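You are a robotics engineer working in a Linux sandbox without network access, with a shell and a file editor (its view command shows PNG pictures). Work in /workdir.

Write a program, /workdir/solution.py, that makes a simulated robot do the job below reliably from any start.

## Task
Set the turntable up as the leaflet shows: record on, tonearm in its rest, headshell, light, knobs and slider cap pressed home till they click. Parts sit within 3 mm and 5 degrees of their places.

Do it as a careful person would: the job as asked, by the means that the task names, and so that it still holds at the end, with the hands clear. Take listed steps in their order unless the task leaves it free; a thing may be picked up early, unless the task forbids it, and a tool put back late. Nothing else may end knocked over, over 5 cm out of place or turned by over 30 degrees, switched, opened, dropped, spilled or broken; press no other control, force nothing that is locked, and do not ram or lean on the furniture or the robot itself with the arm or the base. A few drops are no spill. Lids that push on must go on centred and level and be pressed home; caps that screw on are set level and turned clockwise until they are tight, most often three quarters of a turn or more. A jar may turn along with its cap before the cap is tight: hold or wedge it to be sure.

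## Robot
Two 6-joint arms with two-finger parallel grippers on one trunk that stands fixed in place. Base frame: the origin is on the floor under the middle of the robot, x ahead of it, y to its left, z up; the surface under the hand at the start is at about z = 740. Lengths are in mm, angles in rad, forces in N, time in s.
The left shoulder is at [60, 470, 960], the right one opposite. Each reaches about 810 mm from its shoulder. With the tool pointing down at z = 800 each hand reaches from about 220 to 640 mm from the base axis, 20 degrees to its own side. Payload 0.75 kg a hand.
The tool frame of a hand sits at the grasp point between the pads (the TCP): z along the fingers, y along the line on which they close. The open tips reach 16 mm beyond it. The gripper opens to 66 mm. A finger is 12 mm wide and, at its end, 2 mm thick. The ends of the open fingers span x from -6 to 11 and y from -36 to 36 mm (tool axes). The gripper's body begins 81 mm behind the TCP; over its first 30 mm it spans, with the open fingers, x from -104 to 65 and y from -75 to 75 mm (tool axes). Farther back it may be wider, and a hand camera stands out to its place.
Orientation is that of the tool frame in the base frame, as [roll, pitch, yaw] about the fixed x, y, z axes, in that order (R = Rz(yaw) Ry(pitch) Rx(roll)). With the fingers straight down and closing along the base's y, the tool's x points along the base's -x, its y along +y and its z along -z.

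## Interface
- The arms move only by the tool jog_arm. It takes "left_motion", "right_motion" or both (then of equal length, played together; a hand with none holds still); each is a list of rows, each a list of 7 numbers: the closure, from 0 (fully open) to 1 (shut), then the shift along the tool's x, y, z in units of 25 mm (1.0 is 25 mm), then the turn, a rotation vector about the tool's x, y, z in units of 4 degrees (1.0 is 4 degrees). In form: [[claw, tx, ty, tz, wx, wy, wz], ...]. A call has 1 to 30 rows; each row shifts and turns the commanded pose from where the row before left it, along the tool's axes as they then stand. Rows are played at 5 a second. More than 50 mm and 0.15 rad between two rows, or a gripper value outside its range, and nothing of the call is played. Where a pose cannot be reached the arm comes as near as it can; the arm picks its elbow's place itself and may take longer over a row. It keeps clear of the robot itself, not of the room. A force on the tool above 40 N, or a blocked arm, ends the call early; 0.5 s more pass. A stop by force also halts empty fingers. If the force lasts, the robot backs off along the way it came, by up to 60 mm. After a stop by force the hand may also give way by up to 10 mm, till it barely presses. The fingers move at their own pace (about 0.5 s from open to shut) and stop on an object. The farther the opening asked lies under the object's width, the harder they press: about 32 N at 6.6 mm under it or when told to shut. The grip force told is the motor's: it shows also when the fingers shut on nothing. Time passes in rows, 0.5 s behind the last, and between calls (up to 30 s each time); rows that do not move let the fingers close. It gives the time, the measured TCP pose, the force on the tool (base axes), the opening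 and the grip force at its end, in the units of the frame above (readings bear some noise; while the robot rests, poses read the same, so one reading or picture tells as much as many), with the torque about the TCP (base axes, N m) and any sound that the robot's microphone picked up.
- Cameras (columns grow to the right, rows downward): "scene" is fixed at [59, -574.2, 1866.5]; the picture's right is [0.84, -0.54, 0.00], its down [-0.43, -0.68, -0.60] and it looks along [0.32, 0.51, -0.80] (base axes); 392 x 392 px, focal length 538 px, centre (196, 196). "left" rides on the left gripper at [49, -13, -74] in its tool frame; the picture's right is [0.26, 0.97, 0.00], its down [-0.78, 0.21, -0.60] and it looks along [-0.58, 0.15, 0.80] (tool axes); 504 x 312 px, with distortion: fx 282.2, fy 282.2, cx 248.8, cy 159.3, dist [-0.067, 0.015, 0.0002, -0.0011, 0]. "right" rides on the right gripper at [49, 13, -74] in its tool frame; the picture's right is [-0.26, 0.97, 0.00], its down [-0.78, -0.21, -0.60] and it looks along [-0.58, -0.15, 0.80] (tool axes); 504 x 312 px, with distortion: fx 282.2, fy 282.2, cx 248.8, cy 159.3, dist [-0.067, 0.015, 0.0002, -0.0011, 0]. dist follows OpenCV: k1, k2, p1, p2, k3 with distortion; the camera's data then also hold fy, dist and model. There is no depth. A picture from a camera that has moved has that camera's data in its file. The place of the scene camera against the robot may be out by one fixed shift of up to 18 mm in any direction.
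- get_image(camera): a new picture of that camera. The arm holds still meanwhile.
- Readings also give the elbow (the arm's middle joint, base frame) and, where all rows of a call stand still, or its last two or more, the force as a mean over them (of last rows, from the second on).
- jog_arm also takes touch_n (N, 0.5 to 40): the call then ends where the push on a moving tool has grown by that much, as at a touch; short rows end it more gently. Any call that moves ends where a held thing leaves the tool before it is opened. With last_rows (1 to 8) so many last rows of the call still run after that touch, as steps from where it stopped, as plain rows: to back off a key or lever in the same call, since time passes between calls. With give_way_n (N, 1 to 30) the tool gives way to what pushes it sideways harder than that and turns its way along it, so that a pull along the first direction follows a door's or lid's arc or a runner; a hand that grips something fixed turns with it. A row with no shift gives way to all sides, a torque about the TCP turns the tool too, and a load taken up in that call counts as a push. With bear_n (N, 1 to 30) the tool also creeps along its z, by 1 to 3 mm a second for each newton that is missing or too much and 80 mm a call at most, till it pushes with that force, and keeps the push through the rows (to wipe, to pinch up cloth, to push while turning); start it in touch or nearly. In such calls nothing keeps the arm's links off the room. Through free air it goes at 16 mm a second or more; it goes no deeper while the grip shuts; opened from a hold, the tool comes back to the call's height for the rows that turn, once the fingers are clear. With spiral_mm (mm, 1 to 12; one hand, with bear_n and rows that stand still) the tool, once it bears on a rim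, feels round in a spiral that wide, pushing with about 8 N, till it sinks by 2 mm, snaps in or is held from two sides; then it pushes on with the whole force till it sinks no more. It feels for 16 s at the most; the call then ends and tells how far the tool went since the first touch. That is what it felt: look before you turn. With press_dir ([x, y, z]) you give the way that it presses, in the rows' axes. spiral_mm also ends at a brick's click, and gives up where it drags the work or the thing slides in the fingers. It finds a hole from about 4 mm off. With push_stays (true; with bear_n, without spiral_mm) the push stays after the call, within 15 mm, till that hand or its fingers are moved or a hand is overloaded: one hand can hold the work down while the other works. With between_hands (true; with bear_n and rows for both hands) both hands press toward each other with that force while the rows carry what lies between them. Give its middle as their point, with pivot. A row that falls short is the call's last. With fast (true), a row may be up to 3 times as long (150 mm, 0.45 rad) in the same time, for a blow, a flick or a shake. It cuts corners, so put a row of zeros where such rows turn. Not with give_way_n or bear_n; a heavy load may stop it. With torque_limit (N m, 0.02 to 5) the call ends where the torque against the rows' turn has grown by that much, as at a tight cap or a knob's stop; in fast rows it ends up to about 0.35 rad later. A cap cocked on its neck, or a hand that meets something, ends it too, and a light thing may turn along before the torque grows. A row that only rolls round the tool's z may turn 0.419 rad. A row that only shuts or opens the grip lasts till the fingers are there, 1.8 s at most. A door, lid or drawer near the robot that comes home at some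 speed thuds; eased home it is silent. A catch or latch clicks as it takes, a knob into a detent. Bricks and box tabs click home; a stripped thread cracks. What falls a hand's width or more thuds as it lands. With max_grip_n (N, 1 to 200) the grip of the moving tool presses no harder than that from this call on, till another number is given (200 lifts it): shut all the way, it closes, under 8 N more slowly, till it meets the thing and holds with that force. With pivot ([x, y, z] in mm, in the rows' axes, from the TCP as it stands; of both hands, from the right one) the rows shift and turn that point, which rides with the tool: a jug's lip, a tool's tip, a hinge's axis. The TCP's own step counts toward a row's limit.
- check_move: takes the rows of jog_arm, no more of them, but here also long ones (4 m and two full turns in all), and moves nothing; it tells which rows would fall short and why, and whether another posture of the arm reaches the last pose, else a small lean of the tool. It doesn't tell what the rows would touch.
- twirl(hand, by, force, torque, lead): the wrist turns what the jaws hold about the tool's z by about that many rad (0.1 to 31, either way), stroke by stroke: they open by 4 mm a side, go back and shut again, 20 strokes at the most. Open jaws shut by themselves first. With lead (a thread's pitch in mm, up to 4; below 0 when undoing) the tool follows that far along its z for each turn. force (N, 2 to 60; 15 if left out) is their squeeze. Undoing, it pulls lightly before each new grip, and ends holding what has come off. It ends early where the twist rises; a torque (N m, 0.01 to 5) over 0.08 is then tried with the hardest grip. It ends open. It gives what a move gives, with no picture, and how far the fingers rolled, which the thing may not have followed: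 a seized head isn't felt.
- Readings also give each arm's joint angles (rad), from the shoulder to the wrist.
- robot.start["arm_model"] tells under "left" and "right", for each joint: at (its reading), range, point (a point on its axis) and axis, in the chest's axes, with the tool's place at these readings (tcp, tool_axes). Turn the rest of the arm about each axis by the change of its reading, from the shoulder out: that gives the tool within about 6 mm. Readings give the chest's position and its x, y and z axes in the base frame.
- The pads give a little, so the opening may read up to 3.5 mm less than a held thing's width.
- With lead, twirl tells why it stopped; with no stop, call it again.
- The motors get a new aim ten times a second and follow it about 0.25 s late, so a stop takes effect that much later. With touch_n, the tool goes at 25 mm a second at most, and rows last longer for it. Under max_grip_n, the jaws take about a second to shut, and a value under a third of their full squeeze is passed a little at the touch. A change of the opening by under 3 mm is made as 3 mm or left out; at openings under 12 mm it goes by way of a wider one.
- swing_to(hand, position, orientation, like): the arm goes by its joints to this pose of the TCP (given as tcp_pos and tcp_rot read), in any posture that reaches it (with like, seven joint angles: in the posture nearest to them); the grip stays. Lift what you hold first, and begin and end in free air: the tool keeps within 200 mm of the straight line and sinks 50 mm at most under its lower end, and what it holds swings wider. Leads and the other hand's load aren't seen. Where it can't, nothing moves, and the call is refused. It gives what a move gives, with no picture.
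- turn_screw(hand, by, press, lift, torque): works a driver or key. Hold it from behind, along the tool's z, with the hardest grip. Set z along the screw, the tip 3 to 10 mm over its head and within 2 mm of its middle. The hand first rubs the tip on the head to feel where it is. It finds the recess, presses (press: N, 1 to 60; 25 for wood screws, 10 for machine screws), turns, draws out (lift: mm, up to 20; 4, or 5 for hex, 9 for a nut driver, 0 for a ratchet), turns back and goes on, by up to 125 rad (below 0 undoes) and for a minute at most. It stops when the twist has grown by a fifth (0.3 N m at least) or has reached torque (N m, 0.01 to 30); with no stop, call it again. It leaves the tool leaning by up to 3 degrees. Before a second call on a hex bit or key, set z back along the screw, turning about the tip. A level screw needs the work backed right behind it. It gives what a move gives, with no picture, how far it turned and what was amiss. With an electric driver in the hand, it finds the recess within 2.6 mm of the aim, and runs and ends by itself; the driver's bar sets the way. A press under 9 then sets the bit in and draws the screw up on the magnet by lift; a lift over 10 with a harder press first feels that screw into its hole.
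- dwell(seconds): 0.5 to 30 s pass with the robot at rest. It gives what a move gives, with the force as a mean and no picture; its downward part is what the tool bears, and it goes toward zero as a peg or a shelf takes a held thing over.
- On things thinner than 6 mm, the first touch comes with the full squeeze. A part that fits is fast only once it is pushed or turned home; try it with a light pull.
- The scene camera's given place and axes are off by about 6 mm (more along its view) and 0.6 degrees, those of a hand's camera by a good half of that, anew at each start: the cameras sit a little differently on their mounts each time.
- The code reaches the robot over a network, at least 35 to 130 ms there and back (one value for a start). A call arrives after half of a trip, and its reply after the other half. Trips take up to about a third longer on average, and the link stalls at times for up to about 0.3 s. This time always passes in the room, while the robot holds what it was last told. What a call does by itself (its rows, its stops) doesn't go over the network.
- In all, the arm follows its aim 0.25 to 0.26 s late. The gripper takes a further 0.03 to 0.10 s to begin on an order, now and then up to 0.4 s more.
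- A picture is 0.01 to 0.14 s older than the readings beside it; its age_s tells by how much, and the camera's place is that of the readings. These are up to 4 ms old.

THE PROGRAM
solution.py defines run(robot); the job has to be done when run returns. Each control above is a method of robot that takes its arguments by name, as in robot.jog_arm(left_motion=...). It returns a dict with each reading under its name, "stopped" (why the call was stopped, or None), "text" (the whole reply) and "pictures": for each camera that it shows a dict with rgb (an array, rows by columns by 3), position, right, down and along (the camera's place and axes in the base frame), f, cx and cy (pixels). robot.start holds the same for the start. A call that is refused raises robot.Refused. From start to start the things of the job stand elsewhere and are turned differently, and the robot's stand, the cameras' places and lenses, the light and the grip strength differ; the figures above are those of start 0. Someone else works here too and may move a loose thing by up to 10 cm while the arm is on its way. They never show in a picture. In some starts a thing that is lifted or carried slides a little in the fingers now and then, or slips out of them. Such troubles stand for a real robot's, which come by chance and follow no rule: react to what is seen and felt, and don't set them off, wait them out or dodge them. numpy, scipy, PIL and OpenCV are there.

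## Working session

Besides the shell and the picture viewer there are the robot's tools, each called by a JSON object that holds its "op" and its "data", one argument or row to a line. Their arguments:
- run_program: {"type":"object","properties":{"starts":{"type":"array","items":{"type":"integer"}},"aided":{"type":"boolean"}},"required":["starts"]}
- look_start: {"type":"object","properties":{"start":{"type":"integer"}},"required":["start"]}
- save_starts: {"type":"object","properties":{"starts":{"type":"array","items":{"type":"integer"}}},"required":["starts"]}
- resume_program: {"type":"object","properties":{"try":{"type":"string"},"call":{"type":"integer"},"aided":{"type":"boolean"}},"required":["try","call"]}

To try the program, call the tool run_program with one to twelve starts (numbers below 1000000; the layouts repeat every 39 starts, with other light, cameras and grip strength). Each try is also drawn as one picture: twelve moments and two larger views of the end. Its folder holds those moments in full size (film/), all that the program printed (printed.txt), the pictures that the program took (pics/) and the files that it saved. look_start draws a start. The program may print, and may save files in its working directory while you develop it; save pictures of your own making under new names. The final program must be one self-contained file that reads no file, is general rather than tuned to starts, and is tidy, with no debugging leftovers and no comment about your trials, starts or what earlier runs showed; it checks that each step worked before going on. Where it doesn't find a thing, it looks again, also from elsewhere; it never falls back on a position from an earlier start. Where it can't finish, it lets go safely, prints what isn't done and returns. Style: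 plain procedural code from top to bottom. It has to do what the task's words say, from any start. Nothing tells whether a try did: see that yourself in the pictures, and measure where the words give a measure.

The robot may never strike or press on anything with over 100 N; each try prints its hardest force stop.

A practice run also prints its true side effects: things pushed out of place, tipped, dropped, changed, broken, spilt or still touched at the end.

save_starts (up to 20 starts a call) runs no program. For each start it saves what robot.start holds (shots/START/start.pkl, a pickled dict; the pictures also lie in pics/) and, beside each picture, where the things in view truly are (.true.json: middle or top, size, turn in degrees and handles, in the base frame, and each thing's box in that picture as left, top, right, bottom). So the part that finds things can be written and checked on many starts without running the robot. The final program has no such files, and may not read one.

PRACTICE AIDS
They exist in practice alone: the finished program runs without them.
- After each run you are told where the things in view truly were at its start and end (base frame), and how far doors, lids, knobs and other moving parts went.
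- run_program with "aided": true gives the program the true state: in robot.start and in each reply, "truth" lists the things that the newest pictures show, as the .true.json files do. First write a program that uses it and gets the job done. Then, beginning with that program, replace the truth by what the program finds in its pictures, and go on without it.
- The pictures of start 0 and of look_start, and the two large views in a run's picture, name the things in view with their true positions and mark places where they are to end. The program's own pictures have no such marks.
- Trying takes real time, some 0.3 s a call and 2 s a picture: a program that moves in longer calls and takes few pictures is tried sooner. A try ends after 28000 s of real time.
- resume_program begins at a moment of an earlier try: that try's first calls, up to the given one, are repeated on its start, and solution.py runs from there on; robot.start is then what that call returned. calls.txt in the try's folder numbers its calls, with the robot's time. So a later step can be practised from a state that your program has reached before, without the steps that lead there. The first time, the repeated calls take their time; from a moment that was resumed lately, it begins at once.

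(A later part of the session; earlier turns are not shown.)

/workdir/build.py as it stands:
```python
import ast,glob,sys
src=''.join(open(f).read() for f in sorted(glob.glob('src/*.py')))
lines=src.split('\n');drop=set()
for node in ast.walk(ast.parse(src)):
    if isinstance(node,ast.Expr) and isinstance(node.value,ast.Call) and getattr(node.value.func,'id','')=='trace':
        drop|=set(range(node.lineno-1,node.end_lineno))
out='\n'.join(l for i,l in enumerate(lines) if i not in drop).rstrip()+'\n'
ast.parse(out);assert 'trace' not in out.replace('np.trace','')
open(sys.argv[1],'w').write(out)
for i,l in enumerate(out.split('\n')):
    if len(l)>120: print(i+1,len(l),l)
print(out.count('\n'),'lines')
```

```bash
cd /workdir && python build.py solution.py && cp solution.py final_059.py && rm -rf src_bak59 && cp -r src src_bak59 && python -c "import solution" && grep -c trace solution.py; diff final_054.py solution.py
```

```text
2396 lines
0
61c61,62
<           ("white", (-30, 0, 0.9), (330, 0.13, 9)), ("white", (-30, 0, 0.5), (330, 0.16, 9))]
---
>           ("white", (-30, 0, 0.9), (330, 0.13, 9)), ("white", (-30, 0, 0.5), (330, 0.16, 9)),
>           ("odd", (-30, 0, 0.25), (330, 0.2, 9))]
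71a73
> PERCHES = {"base", "tray", "rack", *DISCS}
1248,1250c1250,1254
<     """Fits a thing that rests on something level, within doubt mm and turn rad of T."""
<     tilt, axes = 0.03 if name in DISCS else 0.008, shift(apply(T, SHAPES[name]["middle"]))
<     found = measure(view, name, T, axes, [doubt, doubt, 1, tilt, tilt, turn], tries, through)
---
>     """Fits a thing within doubt mm and turn rad of T. It lies level, unless it has come down on another thing."""
>     perched = name in JOB.handled and apply(T, SHAPES[name]["points"])[:, 2].min() > TABLE + 5
>     rise, tilt = (1, 0.03) if name in DISCS else (2, 0.12) if perched else (1, 0.008)
>     axes = shift(apply(T, SHAPES[name]["middle"]))
>     found = measure(view, name, T, axes, [doubt, doubt, rise, tilt, tilt, turn], tries, through)
1354,1355c1358,1367
< def on_base(X):
<     return bool((np.abs(apply(inv(PLACES["base"]), X)[:2]) < (160, 110)).all())
---
> def floor_under(view, pixel, height):
>     """The level of the highest top on which a thing may lie that is seen at the pixel, that high above its foot."""
>     floors = [TABLE]
>     for name in PLACES.keys() & PERCHES:
>         slab = SHAPES[name]["solids"][0]
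>         top = apply(PLACES[name], slab["points"])[:, 2].max()
>         foot = on_level(view, pixel, top + height) - (height + 0.5) * UP
>         if distance_to(slab, apply(inv(PLACES[name]), foot)[None])[0] < 0:
>             floors.append(top)
>     return max(floors)
1363,1364c1375
<     floor = TABLE + DECK * (handled and on_base(on_level(view, pixel, TABLE + DECK + mark[2])))
<     at = on_level(view, pixel, floor + mark[2])
---
>     at = on_level(view, pixel, mark[2] + (floor_under(view, pixel, mark[2]) if handled else TABLE))
1382c1393
<         if name == thing and stand in PLACES:
---
>         if name == thing and stand in PLACES and (name in DISCS or name not in JOB.handled):
```

{"op": "run_program", "data": {
  "starts": [327,328,329,330,331,332,333,334,335,336,337,338]
}}

```text
start 327: the program ran to its end; ended at 977 s after 613 calls; force stops 0; side effects: none; picture: runs/059_start327/film.png
truly, at the start (base frame, mm): turntable base middle [542.0, -29.0, 780.0], turned -93.0 degrees; spindle hub middle [349.0, 207.0, 761.0], turned 36.0 degrees; platter middle [403.0, 363.0, 747.0], turned 6.0 degrees; slipmat middle [538.0, 256.0, 832.0], turned -83.0 degrees; single adapter middle [368.0, 10.0, 748.0], turned 110.0 degrees; vinyl record middle [596.0, 262.0, 835.0], turned -83.0 degrees; tonearm middle [598.0, -254.0, 753.0], turned -83.0 degrees; counterweight middle [465.0, -335.0, 770.0], turned -90.0 degrees; headshell middle [448.0, -256.0, 749.0], turned -72.0 degrees; target light middle [311.0, -204.0, 747.0], turned 165.0 degrees; red knob middle [358.0, -355.0, 749.0], turned 107.0 degrees; yellow knob middle [335.0, -284.0, 749.0], turned -80.0 degrees; blue knob middle [310.0, -87.0, 749.0], turned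 -17.0 degrees; slider cap middle [473.0, -434.0, 747.0], turned 138.0 degrees; record rack middle [567.0, 259.0, 760.0], turned -83.0 degrees
truly, at the end (base frame, mm): turntable base middle [542.0, -28.0, 780.0], turned -92.0 degrees; spindle hub middle [556.0, 35.0, 808.0], turned 152.0 degrees; single adapter middle [556.0, 35.0, 817.0], turned 161.0 degrees; vinyl record middle [555.0, 36.0, 810.0], turned -112.0 degrees; tonearm middle [564.0, -87.0, 810.0], turned -92.0 degrees; counterweight middle [617.0, -89.0, 816.0], turned 88.0 degrees; headshell middle [471.0, -84.0, 812.0], turned -92.0 degrees; target light middle [458.0, -29.0, 813.0], turned -146.0 degrees; red knob middle [609.0, -157.0, 797.0], turned -44.0 degrees; yellow knob middle [559.0, -155.0, 797.0], turned 79.0 degrees; blue knob middle [509.0, -153.0, 797.0], turned -38.0 degrees; slider cap middle [457.0, -151.0, 796.0], turned -92.0 degrees
The turntable is set up.

start 328: the program ran to its end; ended at 1260 s after 756 calls; force stops 0; side effects: none; picture: runs/059_start328/film.png
truly, at the start (base frame, mm): turntable base middle [476.0, -38.0, 780.0], turned 91.0 degrees; spindle hub middle [273.0, 117.0, 761.0], turned -67.0 degrees; platter middle [341.0, 301.0, 747.0], turned 130.0 degrees; slipmat middle [501.0, 257.0, 832.0], turned -99.0 degrees; single adapter middle [286.0, 26.0, 748.0], turned 58.0 degrees; vinyl record middle [559.0, 248.0, 835.0], turned -99.0 degrees; tonearm middle [507.0, -241.0, 753.0], turned -95.0 degrees; counterweight middle [541.0, -344.0, 770.0], turned -60.0 degrees; headshell middle [274.0, -194.0, 749.0], turned -126.0 degrees; target light middle [375.0, -396.0, 747.0], turned 19.0 degrees; red knob middle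 [363.0, -246.0, 749.0], turned -94.0 degrees; yellow knob middle [321.0, -272.0, 749.0], turned 80.0 degrees; blue knob middle [329.0, -67.0, 749.0], turned 155.0 degrees; slider cap middle [267.0, -307.0, 747.0], turned -111.0 degrees; parts block middle [562.0, -330.0, 750.0], turned -60.0 degrees; record rack middle [531.0, 252.0, 760.0], turned -99.0 degrees
truly, at the end (base frame, mm): turntable base middle [474.0, -38.0, 780.0], turned 92.0 degrees; platter middle [464.0, -103.0, 799.0], turned -148.0 degrees; single adapter middle [463.0, -103.0, 817.0], turned 41.0 degrees; vinyl record middle [463.0, -102.0, 810.0], turned 39.0 degrees; tonearm middle [447.0, 19.0, 810.0], turned 91.0 degrees; counterweight middle [395.0, 17.0, 816.0], turned -89.0 degrees; headshell middle [540.0, 21.0, 812.0], turned 91.0 degrees; target light middle [557.0, -32.0, 812.0], turned -158.0 degrees; red knob middle [398.0, 85.0, 797.0], turned 167.0 degrees; yellow knob middle [448.0, 87.0, 797.0], turned -67.0 degrees; blue knob middle [498.0, 89.0, 797.0], turned 167.0 degrees; slider cap middle [550.0, 90.0, 796.0], turned 92.0 degrees
The turntable is set up.

start 329: the program ran to its end; ended at 1096 s after 634 calls; force stops 0; side effects: none; picture: runs/059_start329/film.png
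truly, at the start (base frame, mm): turntable base middle [445.0, -78.0, 780.0], turned -90.0 degrees; spindle hub middle [263.0, -23.0, 761.0], turned -104.0 degrees; platter middle [305.0, 213.0, 747.0], turned -2.0 degrees; slipmat middle [448.0, 250.0, 832.0], turned -99.0 degrees; single adapter middle [209.0, -241.0, 748.0], turned -154.0 degrees; vinyl record middle [506.0, 241.0, 835.0], turned -99.0 degrees; tonearm middle [485.0, -323.0, 753.0], turned -104.0 degrees; counterweight middle [423.0, -417.0, 770.0], turned -99.0 degrees; headshell middle [268.0, -303.0, 749.0], turned -120.0 degrees; target light middle [264.0, -452.0, 747.0], turned 32.0 degrees; red knob middle [293.0, -130.0, 749.0], turned -139.0 degrees; blue knob middle [238.0, -126.0, 749.0], turned 29.0 degrees; slider cap middle [434.0, -511.0, 747.0], turned 179.0 degrees; parts block middle [448.0, -421.0, 750.0], turned -99.0 degrees; record rack middle [477.0, 245.0, 760.0], turned -99.0 degrees
truly, at the end (base frame, mm): turntable base middle [444.0, -78.0, 780.0], turned -89.0 degrees; single adapter middle [455.0, -14.0, 817.0], turned 76.0 degrees; vinyl record middle [455.0, -13.0, 810.0], turned -139.0 degrees; tonearm middle [469.0, -135.0, 810.0], turned -89.0 degrees; counterweight middle [522.0, -135.0, 816.0], turned 91.0 degrees; headshell middle [376.0, -137.0, 812.0], turned -89.0 degrees; target light middle [360.0, -83.0, 813.0], turned -109.0 degrees; red knob middle [517.0, -203.0, 797.0], turned 71.0 degrees; yellow knob middle [467.0, -203.0, 797.0], turned 110.0 degrees; blue knob middle [417.0, -204.0, 797.0], turned 0.0 degrees; slider cap middle [365.0, -204.0, 796.0], turned -89.0 degrees
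The turntable is set up.

start 330: the program ran to its end; ended at 1064 s after 647 calls; force stops 0; side effects: none; picture: runs/059_start330/film.png
truly, at the start (base frame, mm): turntable base middle [439.0, 122.0, 780.0], turned -87.0 degrees; spindle hub middle [245.0, 296.0, 761.0], turned -76.0 degrees; platter middle [295.0, 468.0, 747.0], turned -18.0 degrees; slipmat middle [522.0, 414.0, 832.0], turned -120.0 degrees; single adapter middle [282.0, 107.0, 748.0], turned -92.0 degrees; vinyl record middle [573.0, 386.0, 835.0], turned -120.0 degrees; tonearm middle [433.0, -81.0, 753.0], turned -86.0 degrees; counterweight middle [479.0, -161.0, 770.0], turned -118.0 degrees; headshell middle [311.0, -125.0, 749.0], turned -82.0 degrees; target light middle [653.0, -246.0, 747.0], turned 162.0 degrees; red knob middle [254.0, 169.0, 749.0], turned 107.0 degrees; yellow knob middle [229.0, 227.0, 749.0], turned 67.0 degrees; blue knob middle [417.0, -252.0, 749.0], turned -165.0 degrees; slider cap middle [208.0, 35.0, 747.0], turned -48.0 degrees; parts block middle [501.0, -172.0, 750.0], turned -118.0 degrees; leaflet middle [713.0, 55.0, 873.0], turned -95.0 degrees
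truly, at the end (base frame, mm): turntable base middle [438.0, 121.0, 780.0], turned -88.0 degrees; platter middle [448.0, 186.0, 799.0], turned 94.0 degrees; single adapter middle [448.0, 186.0, 817.0], turned -71.0 degrees; vinyl record middle [447.0, 187.0, 810.0], turned 42.0 degrees; tonearm middle [466.0, 64.0, 810.0], turned -87.0 degrees; counterweight middle [519.0, 67.0, 816.0], turned -87.0 degrees; headshell middle [373.0, 60.0, 812.0], turned -87.0 degrees; target light middle [354.0, 114.0, 813.0], turned -94.0 degrees; red knob middle [516.0, -2.0, 797.0], turned -151.0 degrees; yellow knob middle [466.0, -4.0, 797.0], turned -130.0 degrees; blue knob middle [416.0, -6.0, 797.0], turned 66.0 degrees; slider cap middle [364.0, -8.0, 796.0], turned -88.0 degrees
The turntable is set up.

start 331: the program ran to its end; ended at 1112 s after 648 calls; force stops 0; side effects: none; picture: runs/059_start331/film.png
truly, at the start (base frame, mm): turntable base middle [415.0, -16.0, 780.0], turned -91.0 degrees; spindle hub middle [240.0, 180.0, 761.0], turned -3.0 degrees; platter middle [272.0, 332.0, 747.0], turned 172.0 degrees; slipmat middle [451.0, 254.0, 832.0], turned -78.0 degrees; single adapter middle [251.0, -73.0, 748.0], turned 142.0 degrees; vinyl record middle [508.0, 266.0, 835.0], turned -78.0 degrees; tonearm middle [476.0, -231.0, 753.0], turned -96.0 degrees; counterweight middle [469.0, -317.0, 770.0], turned -115.0 degrees; headshell middle [249.0, -129.0, 749.0], turned -83.0 degrees; target light middle [574.0, -64.0, 747.0], turned -118.0 degrees; red knob middle [324.0, -318.0, 749.0], turned -87.0 degrees; yellow knob middle [213.0, 68.0, 749.0], turned -92.0 degrees; blue knob middle [267.0, 81.0, 749.0], turned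 -35.0 degrees; slider cap middle [285.0, -263.0, 747.0], turned 26.0 degrees; record rack middle [480.0, 260.0, 760.0], turned -78.0 degrees; parts block middle [492.0, -326.0, 750.0], turned -115.0 degrees
truly, at the end (base frame, mm): turntable base middle [392.0, -34.0, 780.0], turned -83.0 degrees; spindle hub middle [396.0, 31.0, 808.0], turned -123.0 degrees; single adapter middle [396.0, 31.0, 817.0], turned -142.0 degrees; vinyl record middle [396.0, 31.0, 810.0], turned -135.0 degrees; tonearm middle [424.0, -88.0, 810.0], turned -83.0 degrees; counterweight middle [476.0, -82.0, 816.0], turned -83.0 degrees; headshell middle [332.0, -99.0, 812.0], turned -83.0 degrees; target light middle [309.0, -49.0, 813.0], turned -86.0 degrees; red knob middle [479.0, -150.0, 797.0], turned 51.0 degrees; yellow knob middle [430.0, -156.0, 797.0], turned -8.0 degrees; blue knob middle [380.0, -163.0, 797.0], turned -47.0 degrees; slider cap middle [329.0, -169.0, 796.0], turned -83.0 degrees
The turntable is set up.

start 332: the program ran to its end; ended at 1020 s after 642 calls; force stops 0; side effects: none; picture: runs/059_start332/film.png
truly, at the start (base frame, mm): turntable base middle [418.0, 128.0, 780.0], turned -89.0 degrees; spindle hub middle [233.0, 237.0, 761.0], turned -153.0 degrees; platter middle [307.0, 402.0, 747.0], turned 82.0 degrees; slipmat middle [530.0, 411.0, 832.0], turned -99.0 degrees; single adapter middle [260.0, 164.0, 748.0], turned -84.0 degrees; vinyl record middle [588.0, 401.0, 835.0], turned -99.0 degrees; tonearm middle [485.0, -78.0, 753.0], turned -92.0 degrees; counterweight middle [456.0, -169.0, 770.0], turned -88.0 degrees; headshell middle [213.0, -66.0, 749.0], turned -114.0 degrees; target light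 middle [309.0, -193.0, 747.0], turned -37.0 degrees; red knob middle [344.0, -299.0, 749.0], turned -110.0 degrees; yellow knob middle [220.0, 37.0, 749.0], turned 151.0 degrees; blue knob middle [372.0, -177.0, 749.0], turned -50.0 degrees; slider cap middle [447.0, -259.0, 747.0], turned 11.0 degrees; parts block middle [481.0, -167.0, 750.0], turned -88.0 degrees; record rack middle [560.0, 406.0, 760.0], turned -99.0 degrees
truly, at the end (base frame, mm): turntable base middle [418.0, 128.0, 780.0], turned -89.0 degrees; platter middle [429.0, 192.0, 799.0], turned 131.0 degrees; single adapter middle [429.0, 193.0, 817.0], turned 138.0 degrees; vinyl record middle [428.0, 193.0, 810.0], turned 26.0 degrees; tonearm middle [443.0, 70.0, 810.0], turned -89.0 degrees; counterweight middle [496.0, 71.0, 816.0], turned -89.0 degrees; headshell middle [350.0, 68.0, 812.0], turned -89.0 degrees; target light middle [334.0, 123.0, 813.0], turned -80.0 degrees; red knob middle [491.0, 3.0, 797.0], turned 100.0 degrees; yellow knob middle [441.0, 3.0, 797.0], turned -109.0 degrees; blue knob middle [391.0, 2.0, 797.0], turned 170.0 degrees; slider cap middle [339.0, 1.0, 796.0], turned -91.0 degrees
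The turntable is set up.

start 333: the program ran to its end; ended at 977 s after 603 calls; force stops 0; side effects: none; picture: runs/059_start333/film.png
truly, at the start (base frame, mm): turntable base middle [500.0, 20.0, 780.0], turned -88.0 degrees; spindle hub middle [306.0, 164.0, 761.0], turned 56.0 degrees; platter middle [339.0, 311.0, 747.0], turned -6.0 degrees; slipmat middle [580.0, 327.0, 832.0], turned -116.0 degrees; single adapter middle [293.0, 32.0, 748.0], turned -75.0 degrees; vinyl record middle [632.0, 301.0, 835.0], turned -116.0 degrees; tonearm middle [481.0, -184.0, 753.0], turned -97.0 degrees; counterweight middle [508.0, -273.0, 770.0], turned -90.0 degrees; headshell middle [429.0, -251.0, 749.0], turned -119.0 degrees; target light middle [630.0, -310.0, 747.0], turned 119.0 degrees; red knob middle [356.0, -191.0, 749.0], turned 180.0 degrees; yellow knob middle [396.0, -343.0, 749.0], turned -126.0 degrees; blue knob middle [338.0, -62.0, 749.0], turned 178.0 degrees; slider cap middle [327.0, -244.0, 747.0], turned 26.0 degrees; parts block middle [533.0, -272.0, 750.0], turned -90.0 degrees; leaflet middle [747.0, -13.0, 873.0], turned -87.0 degrees
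truly, at the end (base frame, mm): turntable base middle [500.0, 20.0, 780.0], turned -88.0 degrees; spindle hub middle [510.0, 84.0, 808.0], turned -62.0 degrees; platter middle [510.0, 84.0, 799.0], turned -169.0 degrees; single adapter middle [510.0, 84.0, 817.0], turned -3.0 degrees; vinyl record middle [509.0, 84.0, 810.0], turned 68.0 degrees; tonearm middle [527.0, -38.0, 810.0], turned -88.0 degrees; counterweight middle [580.0, -36.0, 816.0], turned -88.0 degrees; headshell middle [434.0, -41.0, 812.0], turned -88.0 degrees; target light middle [416.0, 13.0, 813.0], turned -154.0 degrees; red knob middle [576.0, -104.0, 797.0], turned 52.0 degrees; yellow knob middle [526.0, -105.0, 797.0], turned 107.0 degrees; blue knob middle [476.0, -107.0, 797.0], turned 169.0 degrees; slider cap middle [424.0, -109.0, 796.0], turned -89.0 degrees
The turntable is set up.

start 334: the program ran to its end; ended at 1262 s after 773 calls; force stops 2, the hardest at 40 N; side effects: none; picture: runs/059_start334/film.png
truly, at the start (base frame, mm): turntable base middle [442.0, 6.0, 780.0], turned -91.0 degrees; spindle hub middle [240.0, 128.0, 761.0], turned 78.0 degrees; platter middle [282.0, 285.0, 747.0], turned 108.0 degrees; slipmat middle [447.0, 305.0, 832.0], turned -107.0 degrees; single adapter middle [200.0, -68.0, 748.0], turned -95.0 degrees; vinyl record middle [503.0, 288.0, 835.0], turned -107.0 degrees; tonearm middle [438.0, -193.0, 753.0], turned -92.0 degrees; counterweight middle [452.0, -261.0, 770.0], turned -97.0 degrees; headshell middle [277.0, -151.0, 749.0], turned -114.0 degrees; target light middle [634.0, -287.0, 747.0], turned -180.0 degrees; red knob middle [266.0, 10.0, 749.0], turned 27.0 degrees; yellow knob middle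 [267.0, -260.0, 749.0], turned 137.0 degrees; blue knob middle [336.0, -266.0, 749.0], turned 12.0 degrees; slider cap middle [408.0, -326.0, 747.0], turned -94.0 degrees; parts block middle [477.0, -263.0, 750.0], turned -97.0 degrees; record rack middle [475.0, 296.0, 760.0], turned -107.0 degrees
truly, at the end (base frame, mm): turntable base middle [396.0, 29.0, 780.0], turned -96.0 degrees; spindle hub middle [415.0, 91.0, 808.0], turned -44.0 degrees; platter middle [414.0, 92.0, 799.0], turned 14.0 degrees; single adapter middle [415.0, 91.0, 817.0], turned 40.0 degrees; vinyl record middle [415.0, 92.0, 810.0], turned 23.0 degrees; tonearm middle [415.0, -31.0, 810.0], turned -96.0 degrees; counterweight middle [469.0, -37.0, 816.0], turned -96.0 degrees; headshell middle [323.0, -22.0, 812.0], turned -96.0 degrees; target light middle [312.0, 33.0, 813.0], turned -95.0 degrees; red knob middle [456.0, -104.0, 797.0], turned 43.0 degrees; slider cap middle [304.0, -89.0, 796.0], turned -96.0 degrees
The turntable is set up.

start 335: the program ran to its end; ended at 1024 s after 652 calls; force stops 0; side effects: none; picture: runs/059_start335/film.png
truly, at the start (base frame, mm): turntable base middle [430.0, 30.0, 780.0], turned -93.0 degrees; spindle hub middle [244.0, 210.0, 761.0], turned -158.0 degrees; platter middle [304.0, 381.0, 747.0], turned -179.0 degrees; slipmat middle [458.0, 354.0, 832.0], turned -103.0 degrees; single adapter middle [216.0, 125.0, 748.0], turned -149.0 degrees; vinyl record middle [515.0, 341.0, 835.0], turned -103.0 degrees; tonearm middle [457.0, -183.0, 753.0], turned -86.0 degrees; counterweight middle [445.0, -284.0, 770.0], turned -87.0 degrees; headshell middle [208.0, -69.0, 749.0], turned -81.0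 degrees; target light middle [335.0, -209.0, 747.0], turned 45.0 degrees; red knob middle [231.0, -191.0, 749.0], turned 95.0 degrees; yellow knob middle [220.0, -125.0, 749.0], turned 7.0 degrees; blue knob middle [288.0, -296.0, 749.0], turned 59.0 degrees; slider cap middle [610.0, -288.0, 747.0], turned -111.0 degrees; parts block middle [470.0, -282.0, 750.0], turned -87.0 degrees; record rack middle [487.0, 347.0, 760.0], turned -103.0 degrees
truly, at the end (base frame, mm): turntable base middle [430.0, 30.0, 780.0], turned -93.0 degrees; spindle hub middle [445.0, 94.0, 808.0], turned 67.0 degrees; platter middle [445.0, 93.0, 799.0], turned 21.0 degrees; single adapter middle [445.0, 94.0, 817.0], turned -3.0 degrees; vinyl record middle [445.0, 94.0, 810.0], turned -153.0 degrees; tonearm middle [452.0, -29.0, 810.0], turned -92.0 degrees; counterweight middle [506.0, -31.0, 816.0], turned 88.0 degrees; headshell middle [359.0, -25.0, 812.0], turned -92.0 degrees; target light middle [346.0, 30.0, 813.0], turned 60.0 degrees; red knob middle [496.0, -99.0, 797.0], turned -60.0 degrees; yellow knob middle [446.0, -97.0, 797.0], turned -135.0 degrees; blue knob middle [396.0, -94.0, 797.0], turned -115.0 degrees; slider cap middle [344.0, -92.0, 796.0], turned -93.0 degrees
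The turntable is set up.

start 336: the program ran to its end; ended at 1232 s after 720 calls; force stops 0; side effects: none; picture: runs/059_start336/film.png
truly, at the start (base frame, mm): turntable base middle [524.0, -41.0, 780.0], turned -90.0 degrees; spindle hub middle [352.0, 97.0, 761.0], turned -105.0 degrees; platter middle [398.0, 247.0, 747.0], turned 96.0 degrees; slipmat middle [623.0, 239.0, 832.0], turned -94.0 degrees; single adapter middle [325.0, -41.0, 748.0], turned 139.0 degrees; vinyl record middle [681.0, 235.0, 835.0], turned -94.0 degrees; tonearm middle [549.0, -245.0, 753.0], turned -80.0 degrees; counterweight middle [565.0, -321.0, 770.0], turned -91.0 degrees; headshell middle [365.0, -200.0, 749.0], turned -111.0 degrees; target light middle [319.0, -124.0, 747.0], turned 126.0 degrees; red knob middle [531.0, -407.0, 749.0], turned 101.0 degrees; yellow knob middle [438.0, -278.0, 749.0], turned -40.0 degrees; blue knob middle [369.0, -347.0, 749.0], turned 139.0 degrees; slider cap middle [672.0, -179.0, 747.0], turned -94.0 degrees; parts block middle [590.0, -321.0, 750.0], turned -91.0 degrees; record rack middle [652.0, 237.0, 760.0], turned -94.0 degrees
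truly, at the end (base frame, mm): turntable base middle [501.0, -24.0, 780.0], turned -99.0 degrees; platter middle [523.0, 37.0, 799.0], turned -17.0 degrees; single adapter middle [523.0, 37.0, 817.0], turned 152.0 degrees; vinyl record middle [523.0, 38.0, 810.0], turned 2.0 degrees; tonearm middle [517.0, -85.0, 810.0], turned -99.0 degrees; counterweight middle [571.0, -94.0, 816.0], turned -99.0 degrees; headshell middle [425.0, -71.0, 812.0], turned -99.0 degrees; target light middle [418.0, -15.0, 813.0], turned -163.0 degrees; red knob middle [553.0, -160.0, 797.0], turned 58.0 degrees; yellow knob middle [504.0, -152.0, 797.0], turned -48.0 degrees; blue knob middle [455.0, -144.0, 797.0], turned 11.0 degrees; slider cap middle [403.0, -136.0, 796.0], turned -101.0 degrees
The turntable is set up.

start 337: the program ran to its end; ended at 444 s after 231 calls; force stops 0; side effects: none; picture: runs/059_start337/film.png
truly, at the start (base frame, mm): turntable base middle [448.0, 53.0, 780.0], turned 92.0 degrees; spindle hub middle [271.0, 281.0, 761.0], turned 173.0 degrees; platter middle [316.0, 422.0, 747.0], turned 101.0 degrees; slipmat middle [484.0, 407.0, 832.0], turned -117.0 degrees; single adapter middle [264.0, 110.0, 748.0], turned 130.0 degrees; vinyl record middle [536.0, 381.0, 835.0], turned -117.0 degrees; tonearm middle [447.0, -182.0, 753.0], turned -91.0 degrees; counterweight middle [472.0, -263.0, 770.0], turned -103.0 degrees; headshell middle [383.0, -140.0, 749.0], turned -93.0 degrees; target light middle [555.0, -183.0, 747.0], turned -104.0 degrees; red knob middle [334.0, -231.0, 749.0], turned 11.0 degrees; yellow knob middle [279.0, -1.0, 749.0], turned 61.0 degrees; blue knob middle [296.0, -101.0, 749.0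], turned -167.0 degrees; slider cap middle [277.0, -294.0, 747.0], turned -61.0 degrees; parts block middle [497.0, -267.0, 750.0], turned -103.0 degrees
truly, at the end (base frame, mm): turntable base middle [514.0, 71.0, 780.0], turned 90.0 degrees; spindle hub middle [437.0, -9.0, 806.0], turned -6.0 degrees; platter middle [436.0, -9.0, 803.0], turned -118.0 degrees; slipmat middle [503.0, 7.0, 821.0], turned -125.0 degrees; single adapter middle [264.0, 110.0, 748.0], turned 130.0 degrees; vinyl record middle [536.0, 381.0, 835.0], turned -117.0 degrees; tonearm middle [447.0, -182.0, 753.0], turned -91.0 degrees; counterweight middle [472.0, -263.0, 770.0], turned -103.0 degrees; headshell middle [383.0, -140.0, 749.0], turned -93.0 degrees; red knob middle [334.0, -231.0, 749.0], turned 11.0 degrees; yellow knob middle [279.0, -1.0, 749.0], turned 61.0 degrees; blue knob middle [296.0, -101.0, 749.0], turned -167.0 degrees; slider cap middle [277.0, -294.0, 747.0], turned -61.0 degrees
solution.py:302: RuntimeWarning: invalid value encountered in divide
  near = norm(np.clip(ray @ to / square, 0, 1)[:, None] * ray - to) < s["radius"] + 2 * max(margin, 0)
Stopped: Non-positive determinant (left-handed or null coordinate frame) in rotation matrix 0: [[ 3.41485480e+43  1.92159570e+45 -4.99477659e+44]
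 [ 1.92159570e+45  1.08131392e+47 -2.81064402e+46]
 [-4.99477659e+44 -2.81064402e+46  7.30566735e+45]].
Not done: slipmat, adapter, record, tonearm, counterweight, headshell, red knob, yellow knob, blue knob, cap, light

start 338: the program ran to its end; ended at 1139 s after 708 calls; force stops 0; side effects: none; picture: runs/059_start338/film.png
truly, at the start (base frame, mm): turntable base middle [583.0, 12.0, 780.0], turned -87.0 degrees; spindle hub middle [370.0, -203.0, 761.0], turned 130.0 degrees; platter middle [437.0, 410.0, 747.0], turned -157.0 degrees; slipmat middle [608.0, 324.0, 832.0], turned -94.0 degrees; single adapter middle [360.0, -23.0, 748.0], turned -63.0 degrees; vinyl record middle [666.0, 320.0, 835.0], turned -94.0 degrees; tonearm middle [597.0, -190.0, 753.0], turned -85.0 degrees; counterweight middle [629.0, -267.0, 770.0], turned -99.0 degrees; headshell middle [408.0, -93.0, 749.0], turned -108.0 degrees; target light middle [442.0, -211.0, 747.0], turned 112.0 degrees; red knob middle [507.0, -335.0, 749.0], turned -111.0 degrees; yellow knob middle [413.0, -49.0, 749.0], turned 92.0 degrees; blue knob middle [442.0, -332.0, 749.0], turned 28.0 degrees; slider cap middle [595.0, -355.0, 747.0], turned -92.0 degrees; record rack middle [637.0, 322.0, 760.0], turned -94.0 degrees
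truly, at the end (base frame, mm): turntable base middle [561.0, -11.0, 780.0], turned -94.0 degrees; spindle hub middle [577.0, 52.0, 808.0], turned -132.0 degrees; single adapter middle [577.0, 52.0, 817.0], turned -46.0 degrees; vinyl record middle [577.0, 53.0, 810.0], turned -115.0 degrees; tonearm middle [582.0, -71.0, 810.0], turned -93.0 degrees; counterweight middle [635.0, -74.0, 816.0], turned -93.0 degrees; headshell middle [490.0, -65.0, 812.0], turned -93.0 degrees; target light middle [477.0, -10.0, 813.0], turned -165.0 degrees; red knob middle [625.0, -142.0, 797.0], turned -33.0 degrees; yellow knob middle [575.0, -138.0, 797.0], turned 99.0 degrees; blue knob middle [525.0, -135.0, 797.0], turned 175.0 degrees; slider cap middle [473.0, -132.0, 796.0], turned -95.0 degrees
The turntable is set up.
```

View /workdir/runs/059_start337/film.png

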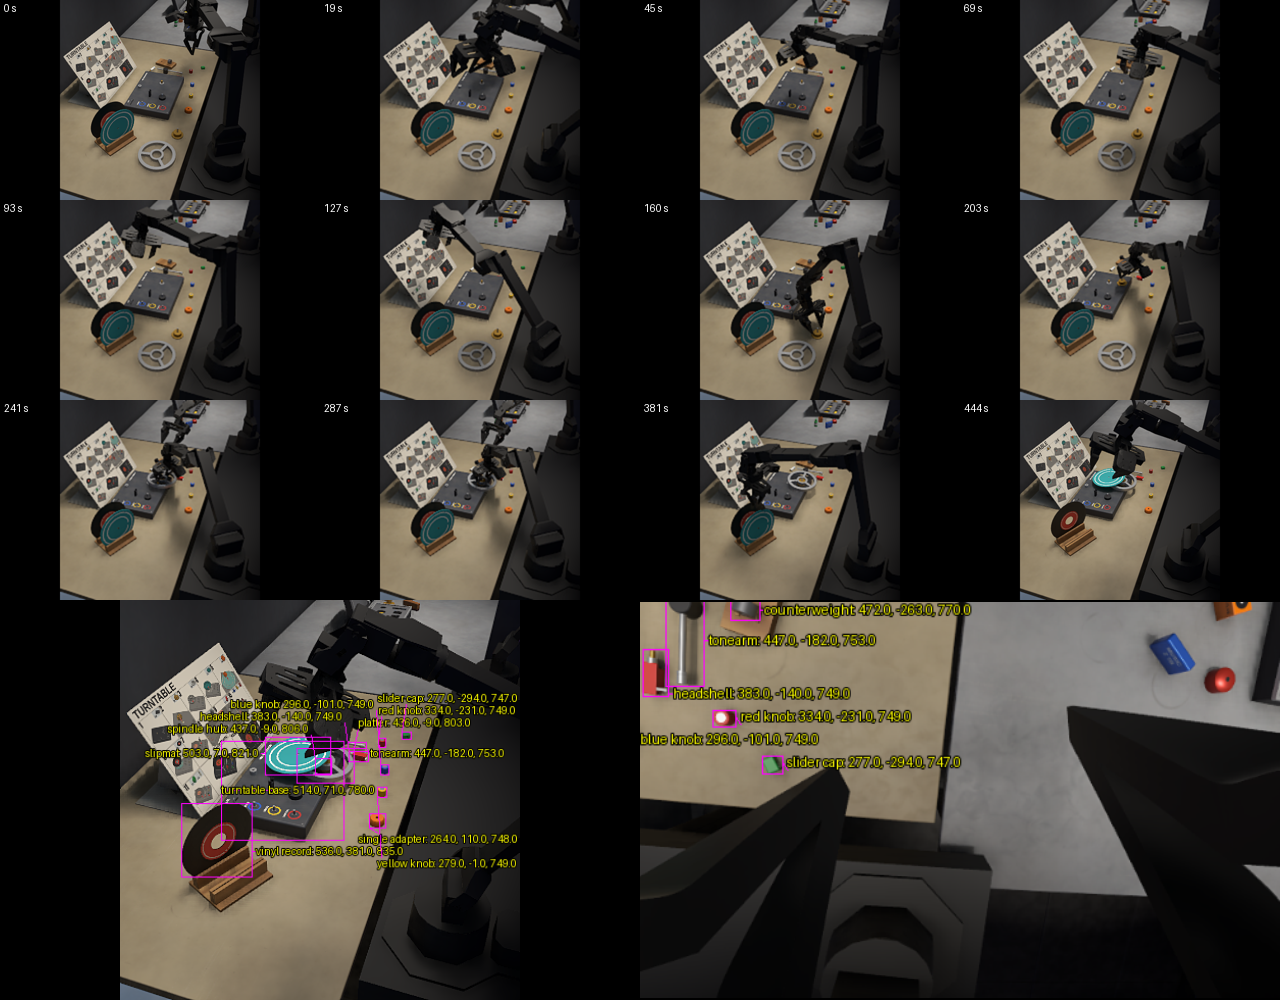

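```bash
cd /workdir && ls runs/059_start337 runs/059_start337/pics | head -80; tail -110 runs/059_start337/calls.txt | cut -c1-150; cat src/40_kin.py
```

```text
runs/059_start337:
calls.txt
film
film.png
pics
printed.txt
solution.py

runs/059_start337/pics:
000_left.json
000_left.png
000_right.json
000_right.png
000_scene.json
000_scene.png
003_right.json
003_right.png
007_right.json
007_right.png
010_left.json
010_left.png
015_right.json
015_right.png
020_right.json
020_right.png
024_right.json
024_right.png
030_left.json
030_left.png
033_left.json
033_left.png
037_left.json
037_left.png
040_left.json
040_left.png
044_left.json
044_left.png
047_left.json
047_left.png
051_left.json
051_left.png
054_left.json
054_left.png
058_left.json
058_left.png
062_left.json
062_left.png
066_left.json
066_left.png
070_left.json
070_left.png
074_left.json
074_left.png
078_left.json
078_left.png
082_right.json
082_right.png
085_right.json
085_right.png
089_right.json
089_right.png
092_right.json
092_right.png
096_right.json
096_right.png
099_right.json
099_right.png
103_right.json
103_right.png
110_left.json
110_left.png
116_left.json
116_left.png
121_left.json
121_left.png
124_right.json
124_right.png
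126_left.json
126_left.png
142_left.json
122 207.5 s swing_to
123 208.9 s swing_to
124 210.1 s jog_arm
125 212.0 s jog_arm
126 212.1 s get_image
127 215.7 s jog_arm
128 217.7 s jog_arm
129 219.1 s jog_arm
130 221.2 s jog_arm
131 221.3 s get_image
132 224.1 s swing_to
133 227.4 s swing_to
134 228.5 s swing_to
135 229.8 s jog_arm
136 229.9 s get_image
137 232.5 s swing_to
138 233.7 s jog_arm
139 233.8 s get_image
140 235.8 s jog_arm
141 235.9 s get_image
142 238.9 s jog_arm
143 240.5 s jog_arm
144 241.8 s jog_arm
145 243.0 s jog_arm
146 244.2 s jog_arm
147 245.5 s jog_arm
148 247.3 s jog_arm
149 254.1 s jog_arm
150 255.9 s jog_arm
151 262.5 s jog_arm
152 264.2 s jog_arm
153 270.8 s jog_arm
154 272.5 s jog_arm
155 279.1 s jog_arm
156 280.8 s jog_arm
157 287.4 s jog_arm
158 289.1 s jog_arm
159 290.7 s jog_arm
160 292.9 s jog_arm
161 294.4 s jog_arm
162 297.2 s jog_arm
163 297.3 s get_image
164 318.1 s swing_to
165 319.5 s jog_arm
166 322.4 s swing_to
167 325.1 s swing_to
168 326.4 s jog_arm
169 326.5 s get_image
170 329.1 s jog_arm
171 331.1 s jog_arm
172 332.4 s jog_arm
173 333.6 s jog_arm
174 335.1 s jog_arm
175 336.5 s jog_arm
176 338.5 s jog_arm
177 341.4 s jog_arm
178 361.7 s swing_to
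179 362.9 s swing_to
180 364.1 s jog_arm
181 366.4 s jog_arm
182 366.5 s get_image
183 369.1 s swing_to
184 371.0 s swing_to
185 372.2 s jog_arm
186 374.1 s jog_arm
187 374.2 s get_image
188 376.3 s jog_arm
189 380.2 s swing_to
190 381.4 s jog_arm
191 381.6 s get_image
192 383.7 s jog_arm
193 385.8 s jog_arm
194 387.2 s jog_arm
195 390.1 s jog_arm
196 390.2 s get_image
197 392.6 s swing_to
198 394.4 s swing_to
199 396.8 s swing_to
200 398.1 s jog_arm
201 400.1 s jog_arm
202 400.3 s get_image
203 402.0 s swing_to
204 403.6 s swing_to
205 404.8 s jog_arm
206 404.9 s get_image
207 407.0 s jog_arm
208 408.6 s jog_arm
209 409.9 s jog_arm
210 410.0 s get_image
211 411.6 s jog_arm
212 412.8 s jog_arm
213 414.1 s jog_arm
214 415.3 s jog_arm
215 416.6 s jog_arm
216 417.8 s jog_arm
217 419.5 s jog_arm
218 421.3 s jog_arm
219 423.0 s jog_arm
220 425.0 s jog_arm
221 426.4 s jog_arm
222 429.3 s jog_arm
223 429.4 s get_image
224 433.1 s swing_to
225 435.2 s swing_to
226 436.5 s jog_arm
227 438.1 s jog_arm
228 438.3 s get_image
229 440.3 s swing_to
230 441.9 s swing_to
231 443.5 s swing_to
# ---------------------------------------------------------------- the arms' geometry

def link_frames(hand, q, true=True):
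    """The frames of the six links and of the tool: as they truly stand, or as the motors read."""
    q = np.asarray(q, float) * JOINT_SIGNS[hand]
    errors = ARMS[hand].error_poses if true else [np.eye(4)] * 7
    T, frames = shift(SHOULDERS[hand]) @ errors[0], []
    for j, (offset, (a, b)) in enumerate(LINKS):
        joint = np.tile(shift(offset), q.shape[:-1] + (1, 1))
        joint[..., a, a] = joint[..., b, b] = np.cos(q[..., j])
        joint[..., b, a], joint[..., a, b] = np.sin(q[..., j]), -np.sin(q[..., j])
        T = T @ joint @ errors[j + 1]
        frames.append(T)
    return np.stack(frames + [T @ shift(0, 0, HAND_LENGTH)], -3)


def tool_pose(hand, q=None, true=True):
    return link_frames(hand, ARMS[hand].q if q is None else q, true)[..., 6, :, :]


def joint_axes(hand, frames):
    axes = np.stack([frames[..., j, :3, axis] for j, axis in enumerate(JOINT_AXES)], -2)
    return axes * JOINT_SIGNS[hand][:, None]


def jacobian(hand, q, point=(0, 0, 0)):
    """How a point of the tool moves and turns with each joint, in the robot's axes."""
    frames = link_frames(hand, q)
    axes = joint_axes(hand, frames)
    lever = (frames[..., 6:, :3, :] @ np.r_[point, 1]) - frames[..., :6, :3, 3]
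    return np.swapaxes(np.concatenate([np.cross(axes, lever), axes], -1), -1, -2)


def gap_between(A, B, point=(0, 0, 0)):
    """The shift of a point and the turn that lead from pose A to pose B, in the outer axes."""
    return np.r_[apply(B, point) - apply(A, point), step_of(B @ inv(A))[3:]]


def rough_joints(hand, T, wrist_side):
    """Joint readings for tool poses, good to a few mm, with the wrist bent to one side; NaN out of reach."""
    arm = ARMS[hand]
    T = inv(shift(SHOULDERS[hand]) @ arm.error_poses[0]) @ T
    x, y, z = np.moveaxis(T[..., :3, 3] - HAND_LENGTH * T[..., :3, 2], -1, 0)
    upper, fore = norm(LINKS[2][0]), norm(LINKS[3][0])
    cosine = (x * x + y * y + z * z - upper ** 2 - fore ** 2) / (2 * upper * fore)
    bend = np.where(np.abs(cosine) < np.cos(LEAST_BEND), np.arccos(np.clip(cosine, -1, 1)), np.nan)
    waist = np.arctan2(y, x)
    lean = np.arctan2(np.hypot(x, y), z) - np.arctan2(fore * np.sin(bend), upper + fore * np.cos(bend))
    c, s = np.cos(lean + bend), np.sin(lean + bend)
    forearm_axes = np.array([[np.cos(waist) * c, np.sin(waist) * c, -s], [-np.sin(waist), np.cos(waist), 0 * s],
                             [np.cos(waist) * s, np.sin(waist) * s, c]])
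    M = np.einsum("ij...,...jk->ik...", forearm_axes, T[..., :3, :3])
    q = np.stack([waist, lean - ELBOW_CROOK, bend + ELBOW_CROOK,
                  np.arctan2(wrist_side * M[1, 2], wrist_side * M[0, 2]),
                  wrist_side * np.arccos(np.clip(M[2, 2], -1, 1)),
                  np.arctan2(wrist_side * M[2, 1], -wrist_side * M[2, 0])], -1)
    return (q - arm.errors[range(1, 7), 3 + JOINT_AXES]) * JOINT_SIGNS[hand]


def exact_joints(hand, T, q):
    """The joint readings near q at which the tool stands at T."""
    scale = np.repeat([1, 200], 3)
    for _ in range(4):
        J = jacobian(hand, q) * scale[:, None]
        step = np.linalg.solve(J.T @ J + np.eye(6), J.T @ (gap_between(tool_pose(hand, q), T) * scale))
        q = q + step * min(1, 0.3 / (np.abs(step).max() + 1e-9))
    return q


def joint_room(hand, q):
    """How far the joints are from their limits and the wrist from standing straight."""
    low, high = ARMS[hand].limits.T
    room = np.minimum(np.minimum(q - low, high - q).min(-1), np.abs(q[..., 4]) - 0.15)
    return np.nan_to_num(room, nan=-1)


def sag(hand, q):
    """How far the joints give under the arm's own weight."""
    frames = link_frames(hand, q)
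    axes, torque = joint_axes(hand, frames), 0
    for link, mass, middle in MASSES:
        lever = frames[..., link, None, :3, :] @ np.r_[middle, 1] - frames[..., :6, :3, 3]
        torque = torque - 9.81e-3 * mass * np.cross(axes, lever)[..., 2] * (np.arange(6) <= link)
    return torque * SAG


def camera_pose(hand):
    """Where the camera truly sits in the tool's frame."""
    return ARMS[hand].camera @ ARMS[hand].error_poses[7]


def sighting_slopes(hand, q, stand):
    """How the seen pose of a stand of the base (or of the fingers, for None) changes with the unknowns."""
    frames = link_frames(hand, q)
    eye = frames[6] @ camera_pose(hand)
    thing = frames[6] if stand is None else JOB.stands[stand]
    arm_slopes = np.zeros((6, 2, 8, 6))
    for k, frame in enumerate([shift(SHOULDERS[hand]), *frames[:6], eye]):
        if stand is not None or k == 7:
            arm_slopes[:, list(ARMS).index(hand), k] = -carry_matrix(inv(thing) @ frame)
    stand_slopes = np.zeros((6, len(JOB.stands), 3))
    if stand is not None:
        stand_slopes[:, stand] = np.eye(6)[:, [0, 1, 5]]
    noise = carry_matrix(inv(thing) @ frames[6]) * np.repeat([0.15, 0.0005], 3)
    return inv(eye) @ thing, np.c_[arm_slopes.reshape(6, -1), stand_slopes.reshape(6, -1)], noise @ noise.T


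def calibrate():
    """Fits the errors of the arms' mounts, links and cameras to all sightings of the fingers and of the base."""
    weights = 1 / np.r_[np.tile(ERROR_SPREADS.ravel(), 2), np.tile([30, 30, 0.15], len(JOB.stands))] ** 2
    for turn in range(4):
        errors = np.ravel([arm.errors for arm in ARMS.values()])
        H, pull = np.diag(weights), -weights * np.r_[errors, np.zeros(3 * len(JOB.stands))]
        for s in JOB.sightings:
            expected, A, noise = sighting_slopes(s["hand"], s["q"], s["stand"])
            miss = step_of(inv(s["T"]) @ expected)
            W = np.linalg.inv(np.linalg.inv(s["information"] + 1e-6 * np.eye(6)) + noise)
            s["misfit"] = miss @ W @ miss
            W = W / (1 + s["misfit"] / 30) if turn > 1 else W
            H, pull = H + A.T @ W @ A, pull - A.T @ W @ miss
        step = np.linalg.solve(H, pull)
        for arm, change in zip(ARMS.values(), step[:len(errors)].reshape(2, 8, 6)):
            arm.errors = arm.errors + change
            arm.error_poses = [step_pose(e) for e in arm.errors]
        JOB.stands = [T @ step_pose([dx, dy, 0, 0, 0, yaw])
                      for T, (dx, dy, yaw) in zip(JOB.stands, step[len(errors):].reshape(-1, 3))]
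    JOB.doubt = np.linalg.inv(H)
```

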